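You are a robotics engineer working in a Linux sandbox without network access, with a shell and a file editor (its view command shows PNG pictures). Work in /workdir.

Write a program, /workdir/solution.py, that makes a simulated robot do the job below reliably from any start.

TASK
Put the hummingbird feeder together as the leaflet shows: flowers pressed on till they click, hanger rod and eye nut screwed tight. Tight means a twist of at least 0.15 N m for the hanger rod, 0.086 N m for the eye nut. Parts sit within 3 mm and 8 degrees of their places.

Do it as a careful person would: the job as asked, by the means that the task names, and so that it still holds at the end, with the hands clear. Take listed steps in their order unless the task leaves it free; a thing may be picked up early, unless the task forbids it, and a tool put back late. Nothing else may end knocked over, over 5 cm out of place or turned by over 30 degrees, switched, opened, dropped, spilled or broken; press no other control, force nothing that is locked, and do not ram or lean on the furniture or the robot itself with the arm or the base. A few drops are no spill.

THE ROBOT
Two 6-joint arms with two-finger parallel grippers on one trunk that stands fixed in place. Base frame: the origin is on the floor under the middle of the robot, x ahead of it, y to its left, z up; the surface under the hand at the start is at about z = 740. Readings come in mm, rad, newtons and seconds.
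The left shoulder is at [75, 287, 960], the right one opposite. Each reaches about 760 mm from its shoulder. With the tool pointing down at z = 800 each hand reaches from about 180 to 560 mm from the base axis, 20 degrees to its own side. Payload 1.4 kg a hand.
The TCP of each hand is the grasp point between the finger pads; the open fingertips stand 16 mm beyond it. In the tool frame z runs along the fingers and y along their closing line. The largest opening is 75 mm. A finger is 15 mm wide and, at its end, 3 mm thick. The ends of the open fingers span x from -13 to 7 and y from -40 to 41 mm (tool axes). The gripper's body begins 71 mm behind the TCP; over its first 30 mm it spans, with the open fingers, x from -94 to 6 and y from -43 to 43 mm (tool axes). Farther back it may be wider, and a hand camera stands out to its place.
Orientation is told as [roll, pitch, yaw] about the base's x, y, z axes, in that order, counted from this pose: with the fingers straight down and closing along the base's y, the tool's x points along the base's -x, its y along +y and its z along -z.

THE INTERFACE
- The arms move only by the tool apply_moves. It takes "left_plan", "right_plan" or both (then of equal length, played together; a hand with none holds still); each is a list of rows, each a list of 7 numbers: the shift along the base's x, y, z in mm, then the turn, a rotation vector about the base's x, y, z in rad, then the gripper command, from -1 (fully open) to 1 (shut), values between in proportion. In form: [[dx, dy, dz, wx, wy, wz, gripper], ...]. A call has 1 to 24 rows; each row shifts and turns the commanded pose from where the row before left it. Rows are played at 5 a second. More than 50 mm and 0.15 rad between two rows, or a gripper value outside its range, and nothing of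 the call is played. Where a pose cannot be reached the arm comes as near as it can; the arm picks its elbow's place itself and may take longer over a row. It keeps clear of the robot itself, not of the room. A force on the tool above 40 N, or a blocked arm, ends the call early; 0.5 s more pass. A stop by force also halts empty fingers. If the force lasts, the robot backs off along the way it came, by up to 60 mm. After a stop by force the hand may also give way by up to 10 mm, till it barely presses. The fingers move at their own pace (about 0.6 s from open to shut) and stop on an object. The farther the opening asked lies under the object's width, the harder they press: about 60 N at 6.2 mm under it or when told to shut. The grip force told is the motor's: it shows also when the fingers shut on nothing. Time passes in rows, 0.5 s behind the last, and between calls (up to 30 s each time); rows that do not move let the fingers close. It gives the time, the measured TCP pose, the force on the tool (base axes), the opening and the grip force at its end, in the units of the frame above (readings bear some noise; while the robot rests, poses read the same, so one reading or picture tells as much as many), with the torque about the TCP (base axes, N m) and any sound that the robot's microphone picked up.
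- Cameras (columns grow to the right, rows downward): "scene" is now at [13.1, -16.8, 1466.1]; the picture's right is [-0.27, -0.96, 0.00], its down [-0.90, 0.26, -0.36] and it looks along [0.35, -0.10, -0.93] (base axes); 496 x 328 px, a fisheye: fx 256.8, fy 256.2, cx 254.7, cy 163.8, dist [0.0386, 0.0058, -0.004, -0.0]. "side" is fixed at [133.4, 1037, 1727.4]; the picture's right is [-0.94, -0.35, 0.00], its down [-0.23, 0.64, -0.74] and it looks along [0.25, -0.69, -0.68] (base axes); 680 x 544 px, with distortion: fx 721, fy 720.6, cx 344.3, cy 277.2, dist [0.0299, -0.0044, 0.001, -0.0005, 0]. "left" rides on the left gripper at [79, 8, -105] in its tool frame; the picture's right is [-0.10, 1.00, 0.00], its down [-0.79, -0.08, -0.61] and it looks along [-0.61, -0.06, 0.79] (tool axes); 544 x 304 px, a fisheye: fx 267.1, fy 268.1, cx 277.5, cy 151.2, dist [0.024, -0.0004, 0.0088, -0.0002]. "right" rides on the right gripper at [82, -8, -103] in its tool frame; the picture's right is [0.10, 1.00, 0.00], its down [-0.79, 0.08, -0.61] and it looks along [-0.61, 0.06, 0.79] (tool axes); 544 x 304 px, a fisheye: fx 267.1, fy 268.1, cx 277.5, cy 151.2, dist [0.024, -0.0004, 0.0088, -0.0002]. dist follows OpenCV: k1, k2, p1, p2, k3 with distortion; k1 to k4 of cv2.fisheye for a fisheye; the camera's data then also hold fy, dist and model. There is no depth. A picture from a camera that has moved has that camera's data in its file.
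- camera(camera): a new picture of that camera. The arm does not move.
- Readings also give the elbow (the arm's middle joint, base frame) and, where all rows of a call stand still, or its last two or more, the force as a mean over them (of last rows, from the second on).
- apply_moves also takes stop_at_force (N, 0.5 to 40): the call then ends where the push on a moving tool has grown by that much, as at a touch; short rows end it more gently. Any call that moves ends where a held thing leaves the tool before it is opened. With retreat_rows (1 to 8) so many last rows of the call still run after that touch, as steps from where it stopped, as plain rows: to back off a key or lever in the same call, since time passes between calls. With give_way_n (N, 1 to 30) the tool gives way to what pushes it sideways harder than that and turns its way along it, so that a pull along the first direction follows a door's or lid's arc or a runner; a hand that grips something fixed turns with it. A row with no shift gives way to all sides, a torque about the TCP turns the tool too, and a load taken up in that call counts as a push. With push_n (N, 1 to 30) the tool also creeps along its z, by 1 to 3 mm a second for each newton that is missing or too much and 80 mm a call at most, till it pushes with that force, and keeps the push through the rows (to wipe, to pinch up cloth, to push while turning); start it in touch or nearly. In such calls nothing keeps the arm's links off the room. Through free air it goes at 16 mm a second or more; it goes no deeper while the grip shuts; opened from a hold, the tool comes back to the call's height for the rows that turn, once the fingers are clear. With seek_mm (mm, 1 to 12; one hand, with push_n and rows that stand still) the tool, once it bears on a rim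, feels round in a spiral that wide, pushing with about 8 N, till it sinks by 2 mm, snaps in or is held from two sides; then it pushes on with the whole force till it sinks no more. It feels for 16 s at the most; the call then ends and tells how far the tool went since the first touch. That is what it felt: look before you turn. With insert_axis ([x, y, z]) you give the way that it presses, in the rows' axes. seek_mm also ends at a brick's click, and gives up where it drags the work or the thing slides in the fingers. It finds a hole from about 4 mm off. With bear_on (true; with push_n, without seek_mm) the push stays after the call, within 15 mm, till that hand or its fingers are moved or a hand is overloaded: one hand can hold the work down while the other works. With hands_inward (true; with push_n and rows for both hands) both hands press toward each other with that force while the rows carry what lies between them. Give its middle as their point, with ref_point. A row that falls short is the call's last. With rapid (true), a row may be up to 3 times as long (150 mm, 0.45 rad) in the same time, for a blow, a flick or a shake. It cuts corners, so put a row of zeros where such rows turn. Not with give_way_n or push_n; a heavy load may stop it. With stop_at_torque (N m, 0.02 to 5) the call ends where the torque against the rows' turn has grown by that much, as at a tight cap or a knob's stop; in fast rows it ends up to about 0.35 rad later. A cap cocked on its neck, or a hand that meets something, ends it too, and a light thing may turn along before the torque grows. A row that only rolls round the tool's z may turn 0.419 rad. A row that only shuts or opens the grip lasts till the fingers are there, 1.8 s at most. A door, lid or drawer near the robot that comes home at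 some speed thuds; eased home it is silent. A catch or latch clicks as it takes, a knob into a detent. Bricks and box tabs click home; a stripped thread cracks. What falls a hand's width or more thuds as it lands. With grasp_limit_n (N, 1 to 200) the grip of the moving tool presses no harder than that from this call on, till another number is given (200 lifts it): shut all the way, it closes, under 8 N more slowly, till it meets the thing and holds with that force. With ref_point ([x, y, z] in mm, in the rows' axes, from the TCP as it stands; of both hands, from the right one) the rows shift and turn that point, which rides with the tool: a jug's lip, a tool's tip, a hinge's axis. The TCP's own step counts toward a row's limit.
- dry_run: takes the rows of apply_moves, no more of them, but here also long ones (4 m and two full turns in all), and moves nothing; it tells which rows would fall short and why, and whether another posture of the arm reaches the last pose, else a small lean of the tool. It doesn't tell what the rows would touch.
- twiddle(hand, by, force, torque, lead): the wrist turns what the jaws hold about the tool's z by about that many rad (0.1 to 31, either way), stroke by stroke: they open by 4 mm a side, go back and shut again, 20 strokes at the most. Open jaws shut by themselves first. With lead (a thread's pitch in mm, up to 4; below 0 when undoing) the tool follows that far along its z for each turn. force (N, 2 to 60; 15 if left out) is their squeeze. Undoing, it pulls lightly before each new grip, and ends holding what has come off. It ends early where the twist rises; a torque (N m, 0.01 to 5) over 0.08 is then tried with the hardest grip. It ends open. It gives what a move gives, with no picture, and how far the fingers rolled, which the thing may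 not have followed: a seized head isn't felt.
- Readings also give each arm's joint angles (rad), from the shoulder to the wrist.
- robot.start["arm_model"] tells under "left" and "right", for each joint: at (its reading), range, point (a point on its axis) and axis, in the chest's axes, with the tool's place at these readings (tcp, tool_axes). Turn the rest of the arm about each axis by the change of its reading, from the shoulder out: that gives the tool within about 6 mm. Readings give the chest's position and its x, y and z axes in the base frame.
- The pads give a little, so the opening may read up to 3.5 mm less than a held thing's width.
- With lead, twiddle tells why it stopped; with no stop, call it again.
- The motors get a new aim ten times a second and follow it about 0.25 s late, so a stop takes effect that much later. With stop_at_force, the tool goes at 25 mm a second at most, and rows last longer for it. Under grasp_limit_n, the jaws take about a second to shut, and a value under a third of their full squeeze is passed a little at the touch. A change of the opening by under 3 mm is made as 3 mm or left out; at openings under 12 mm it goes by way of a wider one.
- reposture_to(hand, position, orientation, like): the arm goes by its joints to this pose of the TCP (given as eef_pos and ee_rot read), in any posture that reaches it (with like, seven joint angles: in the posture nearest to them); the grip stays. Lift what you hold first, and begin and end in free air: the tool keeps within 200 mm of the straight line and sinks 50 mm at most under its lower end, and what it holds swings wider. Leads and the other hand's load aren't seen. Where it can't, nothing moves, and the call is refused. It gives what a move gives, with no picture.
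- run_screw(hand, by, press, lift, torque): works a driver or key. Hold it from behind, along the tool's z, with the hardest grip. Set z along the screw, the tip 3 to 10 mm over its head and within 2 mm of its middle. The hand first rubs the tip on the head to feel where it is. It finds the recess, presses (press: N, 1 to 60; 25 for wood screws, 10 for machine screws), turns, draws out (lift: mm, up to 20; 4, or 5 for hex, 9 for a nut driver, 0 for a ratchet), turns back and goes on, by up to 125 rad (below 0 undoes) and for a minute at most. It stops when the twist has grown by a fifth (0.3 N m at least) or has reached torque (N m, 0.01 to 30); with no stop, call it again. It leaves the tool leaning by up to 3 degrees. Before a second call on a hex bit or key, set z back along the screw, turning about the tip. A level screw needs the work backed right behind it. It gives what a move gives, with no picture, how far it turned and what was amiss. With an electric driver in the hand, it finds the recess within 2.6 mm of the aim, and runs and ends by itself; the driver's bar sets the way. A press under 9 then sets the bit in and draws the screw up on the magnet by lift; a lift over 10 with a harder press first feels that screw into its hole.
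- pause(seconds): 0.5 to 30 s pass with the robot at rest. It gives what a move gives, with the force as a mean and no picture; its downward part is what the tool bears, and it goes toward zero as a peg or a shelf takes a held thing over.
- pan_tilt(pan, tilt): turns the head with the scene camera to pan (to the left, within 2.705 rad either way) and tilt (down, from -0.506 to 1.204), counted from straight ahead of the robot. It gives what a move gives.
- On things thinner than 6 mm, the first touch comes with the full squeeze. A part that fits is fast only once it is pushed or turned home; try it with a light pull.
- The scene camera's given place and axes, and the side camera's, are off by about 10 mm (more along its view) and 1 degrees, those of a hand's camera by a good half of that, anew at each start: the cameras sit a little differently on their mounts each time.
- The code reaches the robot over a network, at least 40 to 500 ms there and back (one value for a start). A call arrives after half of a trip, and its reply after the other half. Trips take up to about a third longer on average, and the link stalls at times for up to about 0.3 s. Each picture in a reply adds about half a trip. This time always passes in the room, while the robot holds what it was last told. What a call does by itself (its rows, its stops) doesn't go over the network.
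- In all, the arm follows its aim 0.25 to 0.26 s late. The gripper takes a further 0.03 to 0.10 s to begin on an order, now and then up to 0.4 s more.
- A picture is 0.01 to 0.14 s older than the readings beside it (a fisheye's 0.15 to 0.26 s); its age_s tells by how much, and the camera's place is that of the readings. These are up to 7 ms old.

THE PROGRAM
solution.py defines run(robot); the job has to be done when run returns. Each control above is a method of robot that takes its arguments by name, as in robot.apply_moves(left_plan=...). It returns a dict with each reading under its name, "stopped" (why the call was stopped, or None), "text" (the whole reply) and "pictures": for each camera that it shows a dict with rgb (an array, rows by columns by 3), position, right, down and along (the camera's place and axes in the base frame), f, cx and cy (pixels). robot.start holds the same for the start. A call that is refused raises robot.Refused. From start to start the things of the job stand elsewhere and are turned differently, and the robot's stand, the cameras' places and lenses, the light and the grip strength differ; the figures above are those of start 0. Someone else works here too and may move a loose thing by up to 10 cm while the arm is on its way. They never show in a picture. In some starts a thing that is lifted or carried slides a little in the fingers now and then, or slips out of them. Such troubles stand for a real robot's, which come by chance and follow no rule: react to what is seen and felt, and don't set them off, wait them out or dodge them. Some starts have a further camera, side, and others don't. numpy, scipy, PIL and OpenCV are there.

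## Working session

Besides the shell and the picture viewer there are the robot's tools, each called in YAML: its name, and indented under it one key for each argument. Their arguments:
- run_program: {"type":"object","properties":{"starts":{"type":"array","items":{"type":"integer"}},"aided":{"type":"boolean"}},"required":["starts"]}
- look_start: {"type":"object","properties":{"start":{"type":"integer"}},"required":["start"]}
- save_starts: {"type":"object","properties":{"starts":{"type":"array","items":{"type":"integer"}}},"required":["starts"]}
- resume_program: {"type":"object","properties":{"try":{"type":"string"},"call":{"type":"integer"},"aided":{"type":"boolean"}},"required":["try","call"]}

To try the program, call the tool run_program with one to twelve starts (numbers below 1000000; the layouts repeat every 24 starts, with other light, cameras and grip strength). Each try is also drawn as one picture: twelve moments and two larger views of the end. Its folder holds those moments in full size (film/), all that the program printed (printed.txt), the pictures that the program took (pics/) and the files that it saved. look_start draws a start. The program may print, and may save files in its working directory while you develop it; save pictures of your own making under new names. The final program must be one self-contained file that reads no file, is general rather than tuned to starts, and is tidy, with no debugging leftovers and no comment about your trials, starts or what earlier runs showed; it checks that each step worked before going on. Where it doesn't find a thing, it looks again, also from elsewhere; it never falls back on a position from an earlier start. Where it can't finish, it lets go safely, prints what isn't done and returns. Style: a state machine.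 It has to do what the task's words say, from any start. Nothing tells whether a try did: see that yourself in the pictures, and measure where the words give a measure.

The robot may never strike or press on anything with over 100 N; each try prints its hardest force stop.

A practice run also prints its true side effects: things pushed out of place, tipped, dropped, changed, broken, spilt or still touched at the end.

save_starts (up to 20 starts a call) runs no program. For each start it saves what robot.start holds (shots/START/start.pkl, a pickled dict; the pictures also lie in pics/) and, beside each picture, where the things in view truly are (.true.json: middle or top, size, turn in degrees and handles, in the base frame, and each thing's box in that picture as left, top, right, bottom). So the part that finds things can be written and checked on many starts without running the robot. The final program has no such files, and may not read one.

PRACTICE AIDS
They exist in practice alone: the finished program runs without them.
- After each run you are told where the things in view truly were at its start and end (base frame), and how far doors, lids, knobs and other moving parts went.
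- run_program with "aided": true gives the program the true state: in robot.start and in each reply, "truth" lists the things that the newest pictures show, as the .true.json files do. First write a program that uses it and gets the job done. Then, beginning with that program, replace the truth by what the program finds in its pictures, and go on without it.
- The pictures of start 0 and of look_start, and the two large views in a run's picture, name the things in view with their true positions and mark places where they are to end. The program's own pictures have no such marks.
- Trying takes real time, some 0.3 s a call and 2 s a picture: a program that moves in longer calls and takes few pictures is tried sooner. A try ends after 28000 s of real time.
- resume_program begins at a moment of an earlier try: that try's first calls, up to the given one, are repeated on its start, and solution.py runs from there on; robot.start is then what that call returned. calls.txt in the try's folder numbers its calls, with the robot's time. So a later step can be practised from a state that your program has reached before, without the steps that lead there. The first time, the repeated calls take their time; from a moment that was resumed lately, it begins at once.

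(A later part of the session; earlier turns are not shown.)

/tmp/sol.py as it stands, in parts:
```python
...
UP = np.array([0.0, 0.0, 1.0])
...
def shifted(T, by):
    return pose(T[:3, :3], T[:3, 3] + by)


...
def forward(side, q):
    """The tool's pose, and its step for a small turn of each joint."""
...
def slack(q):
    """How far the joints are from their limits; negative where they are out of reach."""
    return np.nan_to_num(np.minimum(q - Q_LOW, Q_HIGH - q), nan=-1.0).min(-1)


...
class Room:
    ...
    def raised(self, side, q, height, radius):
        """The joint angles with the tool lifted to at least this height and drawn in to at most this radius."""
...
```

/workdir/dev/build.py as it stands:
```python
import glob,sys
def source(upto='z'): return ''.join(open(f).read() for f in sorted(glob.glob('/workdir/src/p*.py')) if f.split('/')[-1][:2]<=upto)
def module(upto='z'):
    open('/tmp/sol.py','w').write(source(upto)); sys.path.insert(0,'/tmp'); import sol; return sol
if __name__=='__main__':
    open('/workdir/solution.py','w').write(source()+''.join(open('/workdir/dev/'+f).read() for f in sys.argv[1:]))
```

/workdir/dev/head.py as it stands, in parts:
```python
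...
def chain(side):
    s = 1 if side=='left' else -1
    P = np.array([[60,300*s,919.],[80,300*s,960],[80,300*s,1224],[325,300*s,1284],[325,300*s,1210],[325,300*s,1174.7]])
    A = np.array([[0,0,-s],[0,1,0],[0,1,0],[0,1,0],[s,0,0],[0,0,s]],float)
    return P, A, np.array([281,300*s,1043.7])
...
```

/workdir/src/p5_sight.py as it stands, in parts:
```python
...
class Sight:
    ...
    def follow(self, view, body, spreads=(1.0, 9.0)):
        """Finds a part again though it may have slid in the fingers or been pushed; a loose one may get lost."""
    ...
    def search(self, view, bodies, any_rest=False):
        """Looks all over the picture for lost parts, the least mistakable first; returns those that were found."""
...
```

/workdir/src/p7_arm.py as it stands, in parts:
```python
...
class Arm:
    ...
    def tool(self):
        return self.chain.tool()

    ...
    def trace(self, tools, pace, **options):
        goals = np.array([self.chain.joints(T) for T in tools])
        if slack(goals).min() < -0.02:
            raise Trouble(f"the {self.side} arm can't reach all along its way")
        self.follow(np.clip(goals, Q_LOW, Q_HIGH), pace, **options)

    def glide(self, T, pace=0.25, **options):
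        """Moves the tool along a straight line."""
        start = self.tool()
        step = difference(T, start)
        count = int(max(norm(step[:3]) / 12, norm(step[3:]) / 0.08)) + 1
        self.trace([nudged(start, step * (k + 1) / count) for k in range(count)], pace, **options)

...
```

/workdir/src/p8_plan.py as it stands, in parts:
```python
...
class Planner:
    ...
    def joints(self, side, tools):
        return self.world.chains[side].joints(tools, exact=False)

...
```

run_program:
  starts: [4,1,2,5,7,8]

```text
start 4: the program ran to its end; ended at 501 s after 320 calls; force stops 0; side effects: none; picture: runs/017_start4/film.png
truly, at the start (base frame, mm): nectar dish middle [426.0, -44.0, 776.0], turned -91.0 degrees; perch ring middle [369.0, 199.0, 750.0], turned -176.0 degrees; feeder cover middle [500.0, -243.0, 752.0], turned -2.0 degrees; rain guard middle [345.0, 438.0, 757.0], turned -6.0 degrees; ant moat middle [392.0, -449.0, 752.0], turned -11.0 degrees; feeding flower middle [541.0, -107.0, 749.0], turned -51.0 degrees; feeding flower middle [345.0, -237.0, 749.0], turned 157.0 degrees; feeding flower middle [619.0, -37.0, 749.0], turned 176.0 degrees; feeding flower middle [629.0, -92.0, 749.0], turned -1.0 degrees; feeding flower middle [421.0, -354.0, 749.0], turned -5.0 degrees; hanger rod middle [568.0, 225.0, 797.0], turned -65.0 degrees; eye nut middle [603.0, 393.0, 748.0], turned -64.0 degrees; drilled block middle [580.0, 198.0, 746.0], turned -65.0 degrees
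truly, at the end (base frame, mm): nectar dish middle [302.0, -12.0, 776.0], turned -68.0 degrees; perch ring middle [300.0, -11.0, 774.0], turned 157.0 degrees; feeder cover middle [301.0, -13.0, 788.0], turned 48.0 degrees; rain guard middle [345.0, 438.0, 757.0], turned -6.0 degrees; ant moat middle [392.0, -449.0, 752.0], turned -11.0 degrees; feeding flower middle [541.0, -107.0, 749.0], turned -51.0 degrees; feeding flower middle [292.0, 30.0, 794.0], turned 157.0 degrees; feeding flower middle [619.0, -37.0, 749.0], turned 176.0 degrees; feeding flower middle [629.0, -92.0, 749.0], turned -1.0 degrees; feeding flower middle [421.0, -354.0, 749.0], turned -5.0 degrees; hanger rod middle [568.0, 225.0, 797.0], turned -65.0 degrees; eye nut middle [603.0, 393.0, 748.0], turned -64.0 degrees
Trouble: the flower does not click.
Trouble: the flower does not click.
Trouble: the flower does not click.
Trouble: the flower does not click.
Trouble: the flower does not click.
Trouble: the flower does not click.
Trouble: the flower does not click.
Trouble: the flower does not click.
Trouble: the flower does not click.
Trouble: the flower does not click.
Trouble: the flower does not click.
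Not done: flower, flower, flower, flower, flower, hanger rod, rain guard, ant moat, eye nut.
real 682s cpu 21s

start 1: the program ran to its end; ended at 663 s after 342 calls; force stops 0; side effects: none; picture: runs/017_start1/film.png
truly, at the start (base frame, mm): nectar dish middle [487.0, 58.0, 776.0], turned -96.0 degrees; perch ring middle [435.0, 281.0, 750.0], turned -110.0 degrees; feeder cover middle [301.0, 2.0, 752.0], turned 68.0 degrees; rain guard middle [388.0, 542.0, 757.0], turned 70.0 degrees; ant moat middle [665.0, 32.0, 752.0], turned 4.0 degrees; feeding flower middle [686.0, -97.0, 749.0], turned -149.0 degrees; feeding flower middle [563.0, -468.0, 749.0], turned -2.0 degrees; feeding flower middle [406.0, -195.0, 749.0], turned 28.0 degrees; feeding flower middle [568.0, -247.0, 749.0], turned 92.0 degrees; feeding flower middle [482.0, -131.0, 749.0], turned -115.0 degrees; hanger rod middle [605.0, 478.0, 797.0], turned -87.0 degrees; eye nut middle [652.0, 269.0, 748.0], turned 70.0 degrees
truly, at the end (base frame, mm): nectar dish middle [291.0, -2.0, 776.0], turned -117.0 degrees; perch ring middle [291.0, -2.0, 774.0], turned -140.0 degrees; feeder cover middle [291.0, -3.0, 788.0], turned 67.0 degrees; rain guard middle [388.0, 542.0, 757.0], turned 70.0 degrees; ant moat middle [665.0, 32.0, 752.0], turned 4.0 degrees; feeding flower middle [686.0, -97.0, 749.0], turned -149.0 degrees; feeding flower middle [563.0, -468.0, 749.0], turned -2.0 degrees; feeding flower middle [320.0, 30.0, 794.0], turned -23.0 degrees; feeding flower middle [568.0, -247.0, 749.0], turned 92.0 degrees; feeding flower middle [482.0, -131.0, 749.0], turned -115.0 degrees; hanger rod middle [605.0, 478.0, 797.0], turned -87.0 degrees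; eye nut middle [652.0, 269.0, 748.0], turned 70.0 degrees
Trouble: the flower does not click.
Trouble: the flower does not click.
Trouble: the flower does not click.
Trouble: the flower does not click.
Trouble: the flower does not click.
Trouble: the flower does not click.
Trouble: the flower does not click.
Trouble: the flower does not click.
Trouble: the flower does not click.
Trouble: the flower does not click.
Trouble: the flower does not click.
Not done: flower, flower, flower, flower, flower, hanger rod, rain guard, ant moat, eye nut.
real 828s cpu 22s

start 2: the program ran to its end; ended at 551 s after 330 calls; force stops 0; side effects: none; picture: runs/017_start2/film.png
truly, at the start (base frame, mm): nectar dish middle [561.0, -19.0, 776.0], turned -95.0 degrees; perch ring middle [471.0, 242.0, 750.0], turned -97.0 degrees; feeder cover middle [341.0, 4.0, 752.0], turned -167.0 degrees; rain guard middle [421.0, 502.0, 757.0], turned 104.0 degrees; ant moat middle [497.0, -314.0, 752.0], turned -178.0 degrees; feeding flower middle [246.0, -156.0, 749.0], turned 54.0 degrees; feeding flower middle [393.0, -248.0, 749.0], turned 80.0 degrees; feeding flower middle [657.0, -170.0, 749.0], turned -164.0 degrees; feeding flower middle [585.0, -231.0, 749.0], turned -113.0 degrees; feeding flower middle [453.0, -457.0, 749.0], turned -98.0 degrees; hanger rod middle [659.0, 377.0, 797.0], turned -78.0 degrees; eye nut middle [661.0, 185.0, 748.0], turned -46.0 degrees
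truly, at the end (base frame, mm): nectar dish middle [294.0, 0.0, 776.0], turned -75.0 degrees; perch ring middle [294.0, 1.0, 774.0], turned -123.0 degrees; feeder cover middle [294.0, 1.0, 788.0], turned -156.0 degrees; rain guard middle [421.0, 502.0, 757.0], turned 104.0 degrees; ant moat middle [497.0, -314.0, 752.0], turned -178.0 degrees; feeding flower middle [326.0, 30.0, 794.0], turned 132.0 degrees; feeding flower middle [393.0, -248.0, 749.0], turned 80.0 degrees; feeding flower middle [657.0, -170.0, 749.0], turned -164.0 degrees; feeding flower middle [585.0, -231.0, 749.0], turned -113.0 degrees; feeding flower middle [453.0, -457.0, 749.0], turned -98.0 degrees; hanger rod middle [659.0, 377.0, 797.0], turned -78.0 degrees; eye nut middle [661.0, 185.0, 748.0], turned -46.0 degrees
Trouble: the flower does not click.
Trouble: the flower does not click.
Trouble: the flower does not click.
Trouble: the flower does not click.
Trouble: the flower does not click.
Trouble: the flower does not click.
Trouble: the flower does not click.
Trouble: the flower does not click.
Trouble: the flower does not click.
Trouble: the flower does not click.
Trouble: the flower does not click.
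Not done: flower, flower, flower, flower, flower, hanger rod, rain guard, ant moat, eye nut.
real 766s cpu 22s

start 5: the program ran to its end; ended at 581 s after 336 calls; force stops 0; side effects: none; picture: runs/017_start5/film.png
truly, at the start (base frame, mm): nectar dish middle [488.0, 7.0, 776.0], turned -91.0 degrees; perch ring middle [494.0, 206.0, 750.0], turned -87.0 degrees; feeder cover middle [532.0, -207.0, 752.0], turned -99.0 degrees; rain guard middle [382.0, 409.0, 757.0], turned -5.0 degrees; ant moat middle [625.0, -353.0, 752.0], turned 156.0 degrees; feeding flower middle [341.0, -101.0, 749.0], turned -24.0 degrees; feeding flower middle [369.0, -7.0, 749.0], turned 157.0 degrees; feeding flower middle [329.0, -238.0, 749.0], turned -25.0 degrees; feeding flower middle [335.0, -422.0, 749.0], turned -44.0 degrees; feeding flower middle [459.0, -483.0, 749.0], turned 155.0 degrees; hanger rod middle [699.0, 340.0, 797.0], turned -119.0 degrees; eye nut middle [694.0, 420.0, 748.0], turned 83.0 degrees
truly, at the end (base frame, mm): nectar dish middle [299.0, 58.0, 776.0], turned -99.0 degrees; perch ring middle [299.0, 59.0, 774.0], turned -120.0 degrees; feeder cover middle [299.0, 58.0, 788.0], turned -18.0 degrees; rain guard middle [382.0, 409.0, 757.0], turned -5.0 degrees; ant moat middle [625.0, -353.0, 752.0], turned 156.0 degrees; feeding flower middle [341.0, -101.0, 749.0], turned -24.0 degrees; feeding flower middle [285.0, 100.0, 794.0], turned -132.0 degrees; feeding flower middle [329.0, -238.0, 749.0], turned -25.0 degrees; feeding flower middle [335.0, -422.0, 749.0], turned -44.0 degrees; feeding flower middle [459.0, -483.0, 749.0], turned 155.0 degrees; hanger rod middle [699.0, 340.0, 797.0], turned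 -119.0 degrees; eye nut middle [694.0, 420.0, 748.0], turned 83.0 degrees
Trouble: the flower does not click.
Trouble: the flower does not click.
Trouble: the flower does not click.
Trouble: the flower does not click.
Trouble: the flower does not click.
Trouble: the flower does not click.
Trouble: the flower does not click.
Trouble: the flower does not click.
Trouble: the flower does not click.
Trouble: the flower does not click.
Trouble: the flower does not click.
Not done: flower, flower, flower, flower, flower, hanger rod, rain guard, ant moat, eye nut.
real 784s cpu 22s

start 7: the program ran to its end; ended at 122 s after 77 calls; force stops 0; side effects: none; picture: runs/017_start7/film.png
truly, at the start (base frame, mm): nectar dish middle [420.0, 45.0, 776.0], turned 111.0 degrees; perch ring middle [494.0, 277.0, 750.0], turned -80.0 degrees; feeder cover middle [512.0, -139.0, 752.0], turned -172.0 degrees; rain guard middle [554.0, 508.0, 757.0], turned 102.0 degrees; ant moat middle [344.0, -436.0, 752.0], turned -93.0 degrees; feeding flower middle [529.0, -270.0, 749.0], turned 133.0 degrees; feeding flower middle [271.0, -185.0, 749.0], turned -98.0 degrees; feeding flower middle [563.0, 18.0, 749.0], turned -139.0 degrees; feeding flower middle [346.0, -271.0, 749.0], turned -122.0 degrees; feeding flower middle [505.0, -331.0, 749.0], turned 145.0 degrees; hanger rod middle [702.0, 373.0, 797.0], turned -108.0 degrees; eye nut middle [584.0, 102.0, 748.0], turned -61.0 degrees
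truly, at the end (base frame, mm): nectar dish middle [298.0, 1.0, 776.0], turned 91.0 degrees; perch ring middle [497.0, 264.0, 750.0], turned -83.0 degrees; feeder cover middle [512.0, -139.0, 752.0], turned -172.0 degrees; rain guard middle [554.0, 508.0, 757.0], turned 102.0 degrees; ant moat middle [344.0, -436.0, 752.0], turned -93.0 degrees; feeding flower middle [529.0, -270.0, 749.0], turned 133.0 degrees; feeding flower middle [271.0, -185.0, 749.0], turned -98.0 degrees; feeding flower middle [563.0, 18.0, 749.0], turned -139.0 degrees; feeding flower middle [346.0, -271.0, 749.0], turned -122.0 degrees; feeding flower middle [505.0, -331.0, 749.0], turned 145.0 degrees; hanger rod middle [702.0, 373.0, 797.0], turned -108.0 degrees; eye nut middle [584.0, 102.0, 748.0], turned -61.0 degrees; drilled block middle [693.0, 345.0, 746.0], turned -108.0 degrees; feeder leaflet middle [811.0, 41.0, 873.0], turned -81.0 degrees
Trouble: the left arm was stopped: stopped in row 7 (left hand): the held thing left the tool; the commanded pose is now the measured one.
Trouble: the left arm can't reach all along its way.
Trouble: the left arm can't reach all along its way.
Trouble: the left arm can't reach all along its way.
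Trouble: the left arm can't reach all along its way.
Trouble: the left arm can't reach all along its way.
Trouble: the left arm can't reach all along its way.
Trouble: the left arm can't reach all along its way.
Trouble: the left arm can't reach all along its way.
Trouble: the left arm can't reach all along its way.
Trouble: the left arm can't reach all along its way.
Trouble: the left arm can't reach all along its way.
Trouble: the left arm can't reach all along its way.
Trouble: the left arm can't reach all along its way.
Not done: perch ring, cover, flower, flower, flower, flower, flower, hanger rod, rain guard, ant moat, eye nut.
real 110s cpu 9s

start 8: the program ran to its end; ended at 527 s after 314 calls; force stops 0; side effects: none; picture: runs/017_start8/film.png
truly, at the start (base frame, mm): nectar dish middle [316.0, 41.0, 776.0], turned 102.0 degrees; perch ring middle [424.0, 278.0, 750.0], turned -18.0 degrees; feeder cover middle [633.0, -351.0, 752.0], turned 33.0 degrees; rain guard middle [422.0, 494.0, 757.0], turned -173.0 degrees; ant moat middle [489.0, -209.0, 752.0], turned 85.0 degrees; feeding flower middle [586.0, -185.0, 749.0], turned 157.0 degrees; feeding flower middle [621.0, -130.0, 749.0], turned -26.0 degrees; feeding flower middle [519.0, -109.0, 749.0], turned 133.0 degrees; feeding flower middle [403.0, -374.0, 749.0], turned 112.0 degrees; feeding flower middle [478.0, 12.0, 749.0], turned 34.0 degrees; hanger rod middle [605.0, 359.0, 797.0], turned -94.0 degrees; eye nut middle [584.0, -13.0, 748.0], turned 18.0 degrees
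truly, at the end (base frame, mm): nectar dish middle [313.0, 32.0, 776.0], turned 99.0 degrees; perch ring middle [312.0, 32.0, 774.0], turned -48.0 degrees; feeder cover middle [313.0, 31.0, 788.0], turned 95.0 degrees; rain guard middle [422.0, 494.0, 757.0], turned -173.0 degrees; ant moat middle [489.0, -209.0, 752.0], turned 85.0 degrees; feeding flower middle [586.0, -185.0, 749.0], turned 157.0 degrees; feeding flower middle [621.0, -130.0, 749.0], turned -26.0 degrees; feeding flower middle [519.0, -109.0, 749.0], turned 133.0 degrees; feeding flower middle [403.0, -374.0, 749.0], turned 112.0 degrees; feeding flower middle [323.0, 74.0, 794.0], turned 146.0 degrees; hanger rod middle [605.0, 359.0, 797.0], turned -94.0 degrees; eye nut middle [584.0, -13.0, 748.0], turned 18.0 degrees
Trouble: the flower does not click.
Trouble: the flower does not click.
Trouble: the flower does not click.
Trouble: the flower does not click.
Trouble: the flower does not click.
Trouble: the flower does not click.
Trouble: the flower does not click.
Trouble: the flower does not click.
Trouble: the flower does not click.
Trouble: the flower does not click.
Trouble: the flower does not click.
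Not done: flower, flower, flower, flower, flower, hanger rod, rain guard, ant moat, eye nut.
real 897s cpu 21s
```

```bash
cd /workdir; for s in 4 1 2 5 8; do echo == $s; grep -m1 -B4 -A9 "PRESS" runs/017_start$s/trace.txt | cut -c1-150; done; grep -h '!!' runs/017_*/trace.txt | cut -c1-200 | sort | uniq -c | head; echo; tail -n +24 runs/017_start7/trace.txt | head -32 | cut -c1-170
```

```text
== 4
 133   look right 0.2s cove:0.78/39/0.7 flow3:0.69/56/0.6 +6  inhand [ 1.3 -0.1 23.4] [ -32.9   12.2 -999.4] rel 0.59 -0.56 h 20.82 tilt 3 -3
 134   settled [-0.  -0.   0.4  7.5  0.8 91.7] rel 1.07 1.30 h 18.01 tilt -0 8
 135   dip rel -0.70 -1.37 h 10.01 tilt 12 23 [-0.4, -1.4, 1.1]
 136   glide [-0.4 -0.7 -1.6] rel -0.40 -0.67 h 9.11 tilt 3 -0 [2.1, 3.3, 1.3]
 136 PRESS flow3 t=228
 137   push 8 rel -0.23 -1.36 h 7.79 tilt 2 2 [1.3, 1.8, 6.6]
 138    !! ['heard: snap'] None
 138   push 14 rel -0.18 -1.91 h 6.45 tilt 1 3 [1.2, 3.1, 12.9]
 139   push 20 rel -0.23 -2.39 h 5.92 tilt 0 5 [-1.0, 0.6, 17.1]
 140   push 26 rel -0.20 -3.10 h 5.19 tilt -1 9 [-1.4, 1.5, 23.2]
 141   push 32 rel -1.83 -5.97 h 1.47 tilt 5 20 [-2.0, 0.5, 29.4]
 142 TROUBLE Trouble('the flower does not click')
 142 RECOVER flow3 t=237
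 144   fingers 40.0 39.6 0.1 rel -0.60 -1.12 h 7.30 tilt 5 4
== 1
 151   look right 0.1s cove:0.86/37/1.2 flow1:0.72/50/0.4 +4  inhand [-0.8  0.1 23.8] [  22.1   -0.4 -999.8] rel -1.58 -2.37 h 17.29 tilt 0 9
 155   settled [ 0.   0.1  0.8 11.2  2.1 88.1] rel 1.03 1.01 h 17.62 tilt -2 11
 156   dip rel -0.77 -0.59 h 9.88 tilt 10 22 [-0.6, -1.1, 2.1]
 157   glide [-0.2 -1.  -2.2] rel -0.62 0.46 h 9.68 tilt -0 -1 [4.2, 3.6, 4.5]
 157 PRESS flow1 t=316
 158   push 8 rel -1.32 -0.67 h 8.92 tilt 1 4 [-0.8, 0.5, 7.2]
 159    !! ['heard: snap'] None
 159   push 14 rel -1.55 -1.56 h 7.64 tilt -1 7 [0.3, -0.8, 11.6]
 160   push 20 rel -1.94 -2.56 h 7.21 tilt 0 10 [-0.9, -0.1, 18.5]
 161   push 26 rel -3.88 -4.66 h 5.32 tilt 7 18 [0.9, -0.1, 24.5]
 162   push 32 rel -5.62 -6.80 h 0.93 tilt 16 27 [0.2, 1.2, 29.3]
 163 TROUBLE Trouble('the flower does not click')
 163 RECOVER flow1 t=327
 165   fingers 40.0 39.7 0.0 rel -0.93 0.48 h 8.67 tilt 3 1
== 2
 149   look right 0.2s cove:0.88/41/0.7 flow2:0.74/49/0.6 +5  inhand [ 0.9 -0.3 23.9] [ -45.4   21.2 -998.7] rel 0.09 1.00 h 21.42 tilt -3 -1
 150   settled [  0.5   0.3   1.2   6.7  -2.6 -43.7] rel 0.40 0.92 h 17.20 tilt 2 7
 151   dip rel -0.59 -0.89 h 10.01 tilt 10 18 [-1.3, -2.1, 2.8]
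 152   glide [-0.1 -1.1 -2.4] rel -0.48 0.14 h 9.85 tilt -0 2 [1.7, 3.1, 3.2]
 152 PRESS flow2 t=275
 153   push 8 rel -1.76 -1.09 h 8.97 tilt 3 5 [0.4, -1.2, 5.2]
 154    !! ['heard: snap'] None
 154   push 14 rel -2.55 -1.66 h 6.89 tilt 6 7 [-0.9, -1.3, 12.6]
 155   push 20 rel -3.06 -2.22 h 6.10 tilt 8 9 [0.9, 2.1, 18.2]
 156   push 26 rel -5.00 -4.30 h 3.76 tilt 17 18 [0.6, 1.4, 23.5]
 157   push 32 rel -6.87 -6.13 h -1.70 tilt 26 29 [2.2, 3.3, 27.0]
 158 TROUBLE Trouble('the flower does not click')
 158 RECOVER flow2 t=285
 160   fingers 40.0 39.6 0.1 rel -1.42 0.11 h 7.43 tilt 4 5
== 5
 147   look left 0.2s cove:0.83/36/2.1 flow5:0.67/53/0.5 +6  inhand [-0.5 -0.  23.2] [    5.7     1.  -1000. ] rel -3.62 3.03 h 19.24 tilt 5 -9
 155   settled [  -0.2    0.2   -0.2  -11.3   -9.5 -240.9] rel 2.19 -1.59 h 18.63 tilt 11 -10
 156   dip rel -2.58 1.38 h 9.28 tilt 38 -28 [-3.4, 1.2, 0.3]
 157   glide [-0.3  0.2 -1.1] rel -2.20 1.16 h 8.63 tilt -1 2 [2.4, -1.5, 0.7]
 157 PRESS flow5 t=286
 158   push 8 rel -1.99 1.43 h 7.86 tilt -2 2 [0.4, 0.4, 5.6]
 159    !! ['heard: snap'] None
 159   push 14 rel -1.39 1.24 h 6.53 tilt -4 2 [-0.5, 0.5, 11.0]
 160   push 20 rel -1.75 1.07 h 6.13 tilt -4 2 [-0.3, 1.5, 14.7]
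 161   push 26 rel -1.90 1.05 h 5.51 tilt -4 1 [0.6, 1.7, 20.8]
 162   push 32 rel -1.99 0.79 h 5.00 tilt -4 0 [-0.6, 1.8, 26.5]
 163 TROUBLE Trouble('the flower does not click')
 163 RECOVER flow5 t=296
 165   fingers 40.0 39.7 0.0 rel -1.89 0.35 h 7.11 tilt -3 5
== 8
 130   look left 0.2s cove:0.83/42/1.1 flow2:0.68/59/0.5 +4  inhand [ 1.1 -0.1 21. ] [  15.     8.  -999.9] rel 0.29 -0.06 h 22.80 tilt 1 -1
 132   settled [-0.3  0.3 -1.3  1.5  3.2 -4.6] rel 1.90 -1.48 h 19.69 tilt -3 1
 133   dip rel -2.37 1.70 h 9.64 tilt 21 -17 [-0.7, 0.7, 3.0]
 134   glide [-0.4  0.7 -1.9] rel -1.99 1.05 h 9.39 tilt 1 -1 [3.6, -2.0, 3.0]
 134 PRESS flow2 t=241
 135   push 8 rel -2.11 0.43 h 8.98 tilt 1 1 [-0.4, 1.2, 5.8]
 136    !! ['heard: snap'] None
 136   push 14 rel -1.83 0.22 h 7.74 tilt 1 1 [-0.6, 1.7, 11.7]
 137   push 20 rel -1.94 -0.00 h 7.41 tilt 1 1 [-1.8, 3.5, 20.4]
 138   push 26 rel -2.03 -0.50 h 6.99 tilt 3 3 [-0.6, 3.7, 24.5]
 139   push 32 rel -1.90 -1.09 h 6.75 tilt 1 5 [0.3, 4.4, 29.3]
 140 TROUBLE Trouble('the flower does not click')
 140 RECOVER flow2 t=251
 142   fingers 40.0 39.6 0.0 rel -2.28 -0.32 h 8.11 tilt 4 4
      1   63    !! [] stopped in row 7 (left hand): the held thing left the tool; the commanded pose is now the measured one
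      1  136    !! ['heard: snap'] None
      1  138    !! ['heard: snap'] None
      1  154    !! ['heard: snap'] None
      2  159    !! ['heard: snap'] None

  41   glide [ 3.4 -2.1 11. ]  [0.8, -0.2, -2.9]
  42   look left 0.2s dish:0.89/67/0.2 +6  inhand [ 5.4 -0.1 62.1] [ -95.2    1.9 -995.5] 
  42 SET_DOWN dish t=68
  42   berth [300.   0.] [  0.6  -0.7 -10. ]
  44   look left 0.1s dish:0.89/67/0.1 +5  inhand [ 5.4 -0.1 62.1] [ -95.1    1.9 -995.5] 
  47   settled [ 0.7 -1.5  2.4 -3.7 -2.4 -3.5] 
  48   glide [ 0.1 -0.5 -2.7]  [0.0, 2.0, 2.7]
  49   fingers 22.0 22.0 0.1 
  51   look left 0.1s dish:0.83/93/0.8 +6   
  51 PICK ring t=82 left rest None hold [-35.3 -85.3  15.4] lean 0.00 cant 0.00 cost 0.0
  53   look left 0.1s ring:0.89/249/1.3 +5   
  56   look left 0.1s ring:0.86/233/1.4 +4   
  57   glide [-0.2  0.9 -0.7]  [0.9, 0.7, 2.1]
  58   look left 0.1s ring:0.83/202/0.9 +2   
  59   settled [ 0.3  0.9 -0.5  3.1 -2.2  1.4] 
  60   fingers 0.0 5.9 49.9 
  61   glide [ 1.7 -0.2  5.6]  [0.3, -0.5, -2.7]
  62   look left 0.2s ring:0.87/210/0.8 +4  inhand [-3.8 92.4 22.6] [    0.2    -2.5 -1000. ] 
  62 FIT ring t=97
  63    !! [] stopped in row 7 (left hand): the held thing left the tool; the commanded pose is now the measured one
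  63 TROUBLE Trouble('the left arm was stopped: stopped in row 7 (left hand): the held thing left the tool; the commanded pose is now the measured one')
  63 RECOVER ring t=100
  65   fingers 21.3 21.1 0.0 
  65 TROUBLE Trouble("the left arm can't reach all along its way")
  65 RECOVER ring t=103
  66 TROUBLE Trouble("the left arm can't reach all along its way")
  66 RECOVER ring t=104
  67 TROUBLE Trouble("the left arm can't reach all along its way")
  67 RECOVER ring t=106
  68 TROUBLE Trouble("the left arm can't reach all along its way")
  68 RECOVER ring t=108
  69 TROUBLE Trouble("the left arm can't reach all along its way")
```

```bash
cd /workdir
cat > dev/ed.py <<'E'
def sub(f,a,b,n=1):
    f='/workdir/'+(f if '/' in f else 'src/'+[x for x in __import__('os').listdir('/workdir/src') if x.startswith(f)][0])
    s=open(f).read(); assert s.count(a)>=1,(f,a); assert n==0 or s.count(a)==1,('many',f,a); open(f,'w').write(s.replace(a,b))
E
python - <<'E'
import sys; sys.path.insert(0,'dev'); from ed import sub
sub('p7','''self.clicked |= "click" in self.reading["text"]''','''self.clicked |= bool(re.search("heard:.*(snap|click)", self.reading["text"]))''')
sub('p1','import math\n','import math\nimport re\n')
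sub('p9','''        self.arm.glide(shifted(self.arm.tool(), height * UP), pace=0.15, free=False)
''','''        """Lifts the hand straight up, or draws it in as well where the arm is too short for that."""
        arm = self.arm
        goal = shifted(arm.tool(), height * UP)
        if slack(arm.chain.joints(goal)) > 0:
            arm.glide(goal, pace=0.15, free=False)
        else:
            arm.follow([self.room.raised(arm.side, arm.q, forward(arm.side, arm.q)[0][2, 3] + height, 800)], 0.15)
''')
sub('p9','for force in (8, 14, 20, 26, 32):','for force in (10, 16, 22, 28, 34):')
E
python dev/build.py trace.py
```

```text
(no output)
```

run_program:
  starts: [4,1,2,5,7,8]

```text
start 4: the program ran to its end; ended at 523 s after 331 calls; force stops 0; side effects: none; picture: runs/018_start4/film.png
truly, at the start (base frame, mm): nectar dish middle [426.0, -44.0, 776.0], turned -91.0 degrees; perch ring middle [369.0, 199.0, 750.0], turned -176.0 degrees; feeder cover middle [500.0, -243.0, 752.0], turned -2.0 degrees; rain guard middle [345.0, 438.0, 757.0], turned -6.0 degrees; ant moat middle [392.0, -449.0, 752.0], turned -11.0 degrees; feeding flower middle [541.0, -107.0, 749.0], turned -51.0 degrees; feeding flower middle [345.0, -237.0, 749.0], turned 157.0 degrees; feeding flower middle [619.0, -37.0, 749.0], turned 176.0 degrees; feeding flower middle [629.0, -92.0, 749.0], turned -1.0 degrees; feeding flower middle [421.0, -354.0, 749.0], turned -5.0 degrees; hanger rod middle [568.0, 225.0, 797.0], turned -65.0 degrees; eye nut middle [603.0, 393.0, 748.0], turned -64.0 degrees; drilled block middle [580.0, 198.0, 746.0], turned -65.0 degrees
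truly, at the end (base frame, mm): nectar dish middle [300.0, -6.0, 776.0], turned -69.0 degrees; perch ring middle [300.0, -5.0, 774.0], turned 157.0 degrees; feeder cover middle [300.0, -7.0, 788.0], turned 47.0 degrees; rain guard middle [345.0, 438.0, 757.0], turned -6.0 degrees; ant moat middle [392.0, -449.0, 752.0], turned -11.0 degrees; feeding flower middle [256.0, -1.0, 794.0], turned 110.0 degrees; feeding flower middle [291.0, 37.0, 794.0], turned 155.0 degrees; feeding flower middle [281.0, -46.0, 794.0], turned 138.0 degrees; feeding flower middle [332.0, -36.0, 794.0], turned 29.0 degrees; feeding flower middle [338.0, 15.0, 794.0], turned 125.0 degrees; hanger rod middle [568.0, 225.0, 797.0], turned -65.0 degrees; eye nut middle [603.0, 393.0, 748.0], turned -64.0 degrees
Trouble: the left arm can't reach there.
Trouble: the left arm can't reach there.
Trouble: the left arm can't reach there.
Trouble: the left arm can't reach there.
Trouble: the left arm can't reach there.
Trouble: the left arm can't reach there.
Trouble: the left arm can't reach there.
Trouble: the left arm can't reach there.
Trouble: the left arm can't reach there.
Trouble: the left arm can't reach there.
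Trouble: the left arm can't reach there.
Not done: hanger rod, rain guard, ant moat, eye nut.
real 574s cpu 25s

start 1: the program ran to its end; ended at 7670 s after 4342 calls; force stops 0; side effects: none; picture: runs/018_start1/film.png
truly, at the start (base frame, mm): nectar dish middle [487.0, 58.0, 776.0], turned -96.0 degrees; perch ring middle [435.0, 281.0, 750.0], turned -110.0 degrees; feeder cover middle [301.0, 2.0, 752.0], turned 68.0 degrees; rain guard middle [388.0, 542.0, 757.0], turned 70.0 degrees; ant moat middle [665.0, 32.0, 752.0], turned 4.0 degrees; feeding flower middle [686.0, -97.0, 749.0], turned -149.0 degrees; feeding flower middle [563.0, -468.0, 749.0], turned -2.0 degrees; feeding flower middle [406.0, -195.0, 749.0], turned 28.0 degrees; feeding flower middle [568.0, -247.0, 749.0], turned 92.0 degrees; feeding flower middle [482.0, -131.0, 749.0], turned -115.0 degrees; hanger rod middle [605.0, 478.0, 797.0], turned -87.0 degrees; eye nut middle [652.0, 269.0, 748.0], turned 70.0 degrees
truly, at the end (base frame, mm): nectar dish middle [298.0, -4.0, 776.0], turned -171.0 degrees; perch ring middle [298.0, -5.0, 774.0], turned 159.0 degrees; feeder cover middle [297.0, -4.0, 788.0], turned 16.0 degrees; rain guard middle [297.0, -4.0, 853.0], turned 69.0 degrees; ant moat middle [298.0, -4.0, 881.0], turned 44.0 degrees; feeding flower middle [260.0, -28.0, 794.0], turned 138.0 degrees; feeding flower middle [309.0, -46.0, 794.0], turned 144.0 degrees; feeding flower middle [341.0, -6.0, 794.0], turned -75.0 degrees; feeding flower middle [262.0, 23.0, 794.0], turned -141.0 degrees; feeding flower middle [312.0, 37.0, 794.0], turned -159.0 degrees; hanger rod middle [298.0, -4.0, 852.0], turned -101.0 degrees;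 eye nut middle [512.0, 213.0, 755.0], turned -11.0 degrees
Trouble: the fingers have not closed on the eye nut.
Trouble: the fingers have not closed on the eye nut.
Trouble: the fingers have not closed on the eye nut.
Trouble: the fingers have not closed on the eye nut.
Trouble: the fingers have not closed on the eye nut.
Trouble: the eye nut is not to be seen where it should be.
Trouble: no hand can get at the eye nut.
Trouble: no hand can get at the eye nut.
Trouble: no hand can get at the eye nut.
Trouble: no hand can get at the eye nut.
Trouble: no hand can get at the eye nut.
Not done: eye nut.
real 7800s cpu 298s

start 2: the program ran to its end; ended at 5456 s after 3698 calls; force stops 0; side effects: none; picture: runs/018_start2/film.png
truly, at the start (base frame, mm): nectar dish middle [561.0, -19.0, 776.0], turned -95.0 degrees; perch ring middle [471.0, 242.0, 750.0], turned -97.0 degrees; feeder cover middle [341.0, 4.0, 752.0], turned -167.0 degrees; rain guard middle [421.0, 502.0, 757.0], turned 104.0 degrees; ant moat middle [497.0, -314.0, 752.0], turned -178.0 degrees; feeding flower middle [246.0, -156.0, 749.0], turned 54.0 degrees; feeding flower middle [393.0, -248.0, 749.0], turned 80.0 degrees; feeding flower middle [657.0, -170.0, 749.0], turned -164.0 degrees; feeding flower middle [585.0, -231.0, 749.0], turned -113.0 degrees; feeding flower middle [453.0, -457.0, 749.0], turned -98.0 degrees; hanger rod middle [659.0, 377.0, 797.0], turned -78.0 degrees; eye nut middle [661.0, 185.0, 748.0], turned -46.0 degrees
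truly, at the end (base frame, mm): nectar dish middle [291.0, 27.0, 776.0], turned 134.0 degrees; perch ring middle [291.0, 27.0, 774.0], turned 95.0 degrees; feeder cover middle [291.0, 27.0, 788.0], turned 51.0 degrees; rain guard middle [291.0, 26.0, 853.0], turned 8.0 degrees; ant moat middle [291.0, 26.0, 881.0], turned -148.0 degrees; feeding flower middle [275.0, -14.0, 794.0], turned -20.0 degrees; feeding flower middle [325.0, -1.0, 794.0], turned -53.0 degrees; feeding flower middle [280.0, 70.0, 794.0], turned 33.0 degrees; feeding flower middle [328.0, 51.0, 794.0], turned -76.0 degrees; feeding flower middle [247.0, 29.0, 794.0], turned -170.0 degrees; eye nut middle [531.0, 241.0, 748.0], turned -137.0 degrees
Trouble: the fingers have not closed on the eye nut.
Trouble: the fingers have not closed on the eye nut.
Trouble: the fingers have not closed on the eye nut.
Trouble: the fingers have not closed on the eye nut.
Trouble: the fingers have not closed on the eye nut.
Trouble: the fingers have not closed on the eye nut.
Trouble: the fingers have not closed on the eye nut.
Trouble: the fingers have not closed on the eye nut.
Trouble: the fingers have not closed on the eye nut.
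Trouble: the fingers have not closed on the eye nut.
Trouble: the fingers have not closed on the eye nut.
Not done: eye nut.
real 5579s cpu 319s

start 5: the program ran to its end; ended at 3661 s after 2268 calls; force stops 0; side effects: none; picture: runs/018_start5/film.png
truly, at the start (base frame, mm): nectar dish middle [488.0, 7.0, 776.0], turned -91.0 degrees; perch ring middle [494.0, 206.0, 750.0], turned -87.0 degrees; feeder cover middle [532.0, -207.0, 752.0], turned -99.0 degrees; rain guard middle [382.0, 409.0, 757.0], turned -5.0 degrees; ant moat middle [625.0, -353.0, 752.0], turned 156.0 degrees; feeding flower middle [341.0, -101.0, 749.0], turned -24.0 degrees; feeding flower middle [369.0, -7.0, 749.0], turned 157.0 degrees; feeding flower middle [329.0, -238.0, 749.0], turned -25.0 degrees; feeding flower middle [335.0, -422.0, 749.0], turned -44.0 degrees; feeding flower middle [459.0, -483.0, 749.0], turned 155.0 degrees; hanger rod middle [699.0, 340.0, 797.0], turned -119.0 degrees; eye nut middle [694.0, 420.0, 748.0], turned 83.0 degrees
truly, at the end (base frame, mm): nectar dish middle [294.0, 73.0, 776.0], turned 87.0 degrees; perch ring middle [294.0, 71.0, 774.0], turned 66.0 degrees; feeder cover middle [295.0, 73.0, 788.0], turned 166.0 degrees; rain guard middle [294.0, 73.0, 853.0], turned -76.0 degrees; ant moat middle [294.0, 72.0, 881.0], turned 125.0 degrees; feeding flower middle [311.0, 32.0, 794.0], turned 151.0 degrees; feeding flower middle [339.0, 76.0, 794.0], turned -47.0 degrees; feeding flower middle [305.0, 116.0, 794.0], turned 132.0 degrees; feeding flower middle [257.0, 96.0, 794.0], turned -136.0 degrees; feeding flower middle [261.0, 45.0, 794.0], turned 134.0 degrees; hanger rod middle [294.0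, 73.0, 852.0], turned 128.0 degrees; eye nut middle [546.0, 428.0, 748.0], turned -150.0 degrees
Trouble: the ant moat is not to be seen where it should be.
Trouble: the fingers have not closed on the eye nut.
Trouble: the fingers have not closed on the eye nut.
Trouble: the fingers have not closed on the eye nut.
Trouble: the fingers have not closed on the eye nut.
Trouble: the fingers have not closed on the eye nut.
Trouble: the fingers have not closed on the eye nut.
Trouble: the fingers have not closed on the eye nut.
Trouble: the fingers have not closed on the eye nut.
Trouble: the fingers have not closed on the eye nut.
Trouble: the fingers have not closed on the eye nut.
Trouble: the left arm was stopped: stopped in row 1 (left hand): the held thing left the tool; the commanded pose is now the measured one.
Not done: eye nut.
real 3741s cpu 178s

start 7: the program ran to its end; ended at 5880 s after 4203 calls; force stops 0; side effects: none; picture: runs/018_start7/film.png
truly, at the start (base frame, mm): nectar dish middle [420.0, 45.0, 776.0], turned 111.0 degrees; perch ring middle [494.0, 277.0, 750.0], turned -80.0 degrees; feeder cover middle [512.0, -139.0, 752.0], turned -172.0 degrees; rain guard middle [554.0, 508.0, 757.0], turned 102.0 degrees; ant moat middle [344.0, -436.0, 752.0], turned -93.0 degrees; feeding flower middle [529.0, -270.0, 749.0], turned 133.0 degrees; feeding flower middle [271.0, -185.0, 749.0], turned -98.0 degrees; feeding flower middle [563.0, 18.0, 749.0], turned -139.0 degrees; feeding flower middle [346.0, -271.0, 749.0], turned -122.0 degrees; feeding flower middle [505.0, -331.0, 749.0], turned 145.0 degrees; hanger rod middle [702.0, 373.0, 797.0], turned -108.0 degrees; eye nut middle [584.0, 102.0, 748.0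], turned -61.0 degrees
truly, at the end (base frame, mm): nectar dish middle [310.0, -23.0, 776.0], turned -27.0 degrees; perch ring middle [311.0, -24.0, 774.0], turned 120.0 degrees; feeder cover middle [310.0, -22.0, 788.0], turned 77.0 degrees; rain guard middle [310.0, -23.0, 853.0], turned -67.0 degrees; ant moat middle [310.0, -22.0, 881.0], turned -23.0 degrees; feeding flower middle [281.0, 11.0, 794.0], turned 4.0 degrees; feeding flower middle [314.0, -66.0, 794.0], turned -127.0 degrees; feeding flower middle [353.0, -32.0, 794.0], turned 142.0 degrees; feeding flower middle [333.0, 15.0, 794.0], turned -163.0 degrees; feeding flower middle [270.0, -40.0, 794.0], turned 76.0 degrees; hanger rod middle [310.0, -23.0, 852.0], turned 174.0 degrees; eye nut middle [494.0, 139.0, 755.0], turned 160.0 degrees
Trouble: the fingers have not closed on the eye nut.
Trouble: the left arm was stopped: stopped in row 9 (left hand): the held thing left the tool; the commanded pose is now the measured one.
Trouble: the left arm was stopped: stopped in row 6 (left hand): the held thing left the tool; the commanded pose is now the measured one.
Trouble: the left arm was stopped: stopped in row 7 (left hand): the held thing left the tool; the commanded pose is now the measured one.
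Trouble: the fingers have not closed on the eye nut.
Trouble: the left arm was stopped: stopped in row 7 (left hand): the held thing left the tool; the commanded pose is now the measured one.
Trouble: the left arm was stopped: stopped in row 7 (left hand): the held thing left the tool; the commanded pose is now the measured one.
Trouble: the fingers have not closed on the eye nut.
Trouble: the left arm was stopped: stopped in row 5 (left hand): the held thing left the tool; the commanded pose is now the measured one.
Trouble: the eye nut is not to be seen where it should be.
Trouble: no hand can get at the eye nut.
Not done: eye nut.
real 6389s cpu 393s

start 8: the program ran to its end; ended at 22696 s after 15875 calls; force stops 0; side effects: none; picture: runs/018_start8/film.png
truly, at the start (base frame, mm): nectar dish middle [316.0, 41.0, 776.0], turned 102.0 degrees; perch ring middle [424.0, 278.0, 750.0], turned -18.0 degrees; feeder cover middle [633.0, -351.0, 752.0], turned 33.0 degrees; rain guard middle [422.0, 494.0, 757.0], turned -173.0 degrees; ant moat middle [489.0, -209.0, 752.0], turned 85.0 degrees; feeding flower middle [586.0, -185.0, 749.0], turned 157.0 degrees; feeding flower middle [621.0, -130.0, 749.0], turned -26.0 degrees; feeding flower middle [519.0, -109.0, 749.0], turned 133.0 degrees; feeding flower middle [403.0, -374.0, 749.0], turned 112.0 degrees; feeding flower middle [478.0, 12.0, 749.0], turned 34.0 degrees; hanger rod middle [605.0, 359.0, 797.0], turned -94.0 degrees; eye nut middle [584.0, -13.0, 748.0], turned 18.0 degrees
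truly, at the end (base frame, mm): nectar dish middle [308.0, -38.0, 776.0], turned 124.0 degrees; perch ring middle [309.0, -38.0, 774.0], turned -37.0 degrees; feeder cover middle [308.0, -38.0, 788.0], turned 105.0 degrees; rain guard middle [308.0, -38.0, 853.0], turned 7.0 degrees; ant moat middle [308.0, -39.0, 881.0], turned 105.0 degrees; feeding flower middle [280.0, -72.0, 794.0], turned 168.0 degrees; feeding flower middle [332.0, -75.0, 794.0], turned -16.0 degrees; feeding flower middle [267.0, -22.0, 794.0], turned -105.0 degrees; feeding flower middle [350.0, -27.0, 794.0], turned -137.0 degrees; feeding flower middle [310.0, 6.0, 794.0], turned 155.0 degrees; hanger rod middle [308.0, -38.0, 852.0], turned -28.0 degrees; eye nut middle [507.0, -118.0, 748.0], turned -87.0 degrees
Trouble: the feeder is not to be seen where it should be.
Trouble: the fingers have not closed on the eye nut.
Trouble: the fingers have not closed on the eye nut.
Trouble: the fingers have not closed on the eye nut.
Trouble: the fingers have not closed on the eye nut.
Trouble: the right arm was stopped: stopped in row 1 (right hand): the held thing left the tool; the commanded pose is now the measured one.
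Trouble: the fingers have not closed on the eye nut.
Trouble: the fingers have not closed on the eye nut.
Trouble: the fingers have not closed on the eye nut.
Trouble: the fingers have not closed on the eye nut.
Trouble: the fingers have not closed on the eye nut.
Trouble: the fingers have not closed on the eye nut.
Not done: eye nut.
real 24023s cpu 1363s
```

```bash
cd /workdir
for s in 1 2 5 7 8; do echo == $s; grep -n -m1 "PICK nut" runs/018_start$s/trace.txt | cut -c1-150; done; grep -m1 -A42 "PICK nut" runs/018_start8/trace.txt | cut -c1-150; du -sh runs
```

```text
== 1
347: 564 PICK nut t=1256 left rest 1 hold [0. 0. 7.] lean 0.45 cant 0.00 cost 1.1
== 2
336: 547 PICK nut t=1061 left rest 1 hold [ 0.   0.  11.2] lean 0.60 cant 0.00 cost 1.7
== 5
368: 589 PICK nut t=1153 left rest 1 hold [0. 0. 7.] lean 0.60 cant 0.00 cost 1.5
== 7
343: 562 PICK nut t=1032 left rest 1 hold [ 0.   0.  11.2] lean 0.50 cant 0.00 cost 1.4
== 8
347: 564 PICK nut t=1116 right rest 1 hold [ 0.   0.  11.2] lean 0.50 cant 0.00 cost 1.2
 564 PICK nut t=1116 right rest 1 hold [ 0.   0.  11.2] lean 0.50 cant 0.00 cost 1.2
 567   look right 0.0s nut:0.67/211/1.8 +1   
 570   look right 0.0s nut:0.62/227/0.8 +1   
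 571   glide [-1.6 -2.2 -3.4]  [-3.4, -3.1, 1.0]
 572   look right 0.0s nut:0.65/207/1.0 +1   
 576   settled [ 0.2  0.3 -0.2 -1.1  2.4  4.1] 
 577   fingers 0.0 22.8 35.7 
 578   glide [2.1 1.2 9.9]  [0.5, 0.2, -2.8]
 579   look right 0.0s nut:0.63/159/3.7 +1  inhand [ 6.2 10.8  9.9] [   5.4 -989.3  146.1] 
 579 SET_DOWN nut t=1138
 579   berth [ 510 -120] [ 3.2 -3.8 -8.7]
 582   look right 0.0s nut:0.70/154/2.6 +1  inhand [ 3.6 10.9 12.3] [   6.9 -995.1   98.5] 
 583   settled [ 2.   2.6  1.   2.9 -6.1  5.5] 
 584   glide [ 2.  -0.2  0.1]  [-5.5, -4.0, 0.7]
 585   fingers 42.8 42.7 0.0 
 587   look right 0.5s nut:0.32/183/4.5 +1   
 587 PICK nut t=1153 right rest 1 hold [ 0.  0. 33.] lean 0.05 cant 0.00 cost 0.4
 589   look right 0.1s nut:0.68/179/1.2 +2   
 592   look right 0.1s nut:0.65/202/1.4 +2   
 593   glide [0.3 1.3 0.2]  [-5.9, -2.3, 0.4]
 594   look right 0.0s nut:0.71/202/0.6 +2   
 597   settled [-0.5  0.1 -0.8 -9.8  2.7  6.5] 
 598   fingers 0.0 32.3 36.2 
 599   glide [2.7 1.3 4.8]  [-0.7, -1.0, -3.6]
 600   look right 0.1s nut:0.79/174/0.8 +2  inhand [-30.6   0.8   8.2] [987.8 -28.1 153.3] 
 600 SET_DOWN nut t=1174
 600   berth [ 510 -120] [  0.5   0.3 -10. ]
 602   look right 0.0s nut:0.84/170/0.6 +2  inhand [-30.7   0.9   8.5] [989.2 -33.6 142.8] 
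 603   settled [ 0.8 -0.  -1.5  0.8 -0.2  1.3] 
 604   glide [ 1.4 -0.3 -3.4]  [-1.0, 0.1, 2.7]
 605   fingers 46.4 46.2 0.1 
 607   look right 1.0s nut:0.45/177/5.7 +2   
 607 PICK nut t=1186 right rest 1 hold [ 0.  0. 33.] lean 0.05 cant 0.00 cost 0.4
 610   look right 0.1s nut:0.72/179/0.4 +2   
 613   look right 0.0s nut:0.72/202/0.7 +2   
 614   glide [-0.6 -0.1 -0.8]  [0.6, -0.2, 1.4]
 615   look right 0.0s nut:0.73/205/0.9 +2   
 617   settled [-0.1 -0.  -0.5 -1.6  2.5 -0.3] 
 618   fingers 0.0 32.3 36.9 
 619   glide [2.8 1.1 4.8]  [-0.6, 0.0, -3.5]
 620   look right 0.1s nut:0.84/171/1.1 +2  inhand [-31.4   0.8   7.8] [987.4 -33.2 154.5] 
 620 SET_DOWN nut t=1204
 620   berth [ 510 -120] [  0.5   0.2 -10. ]
5.4G	runs
```

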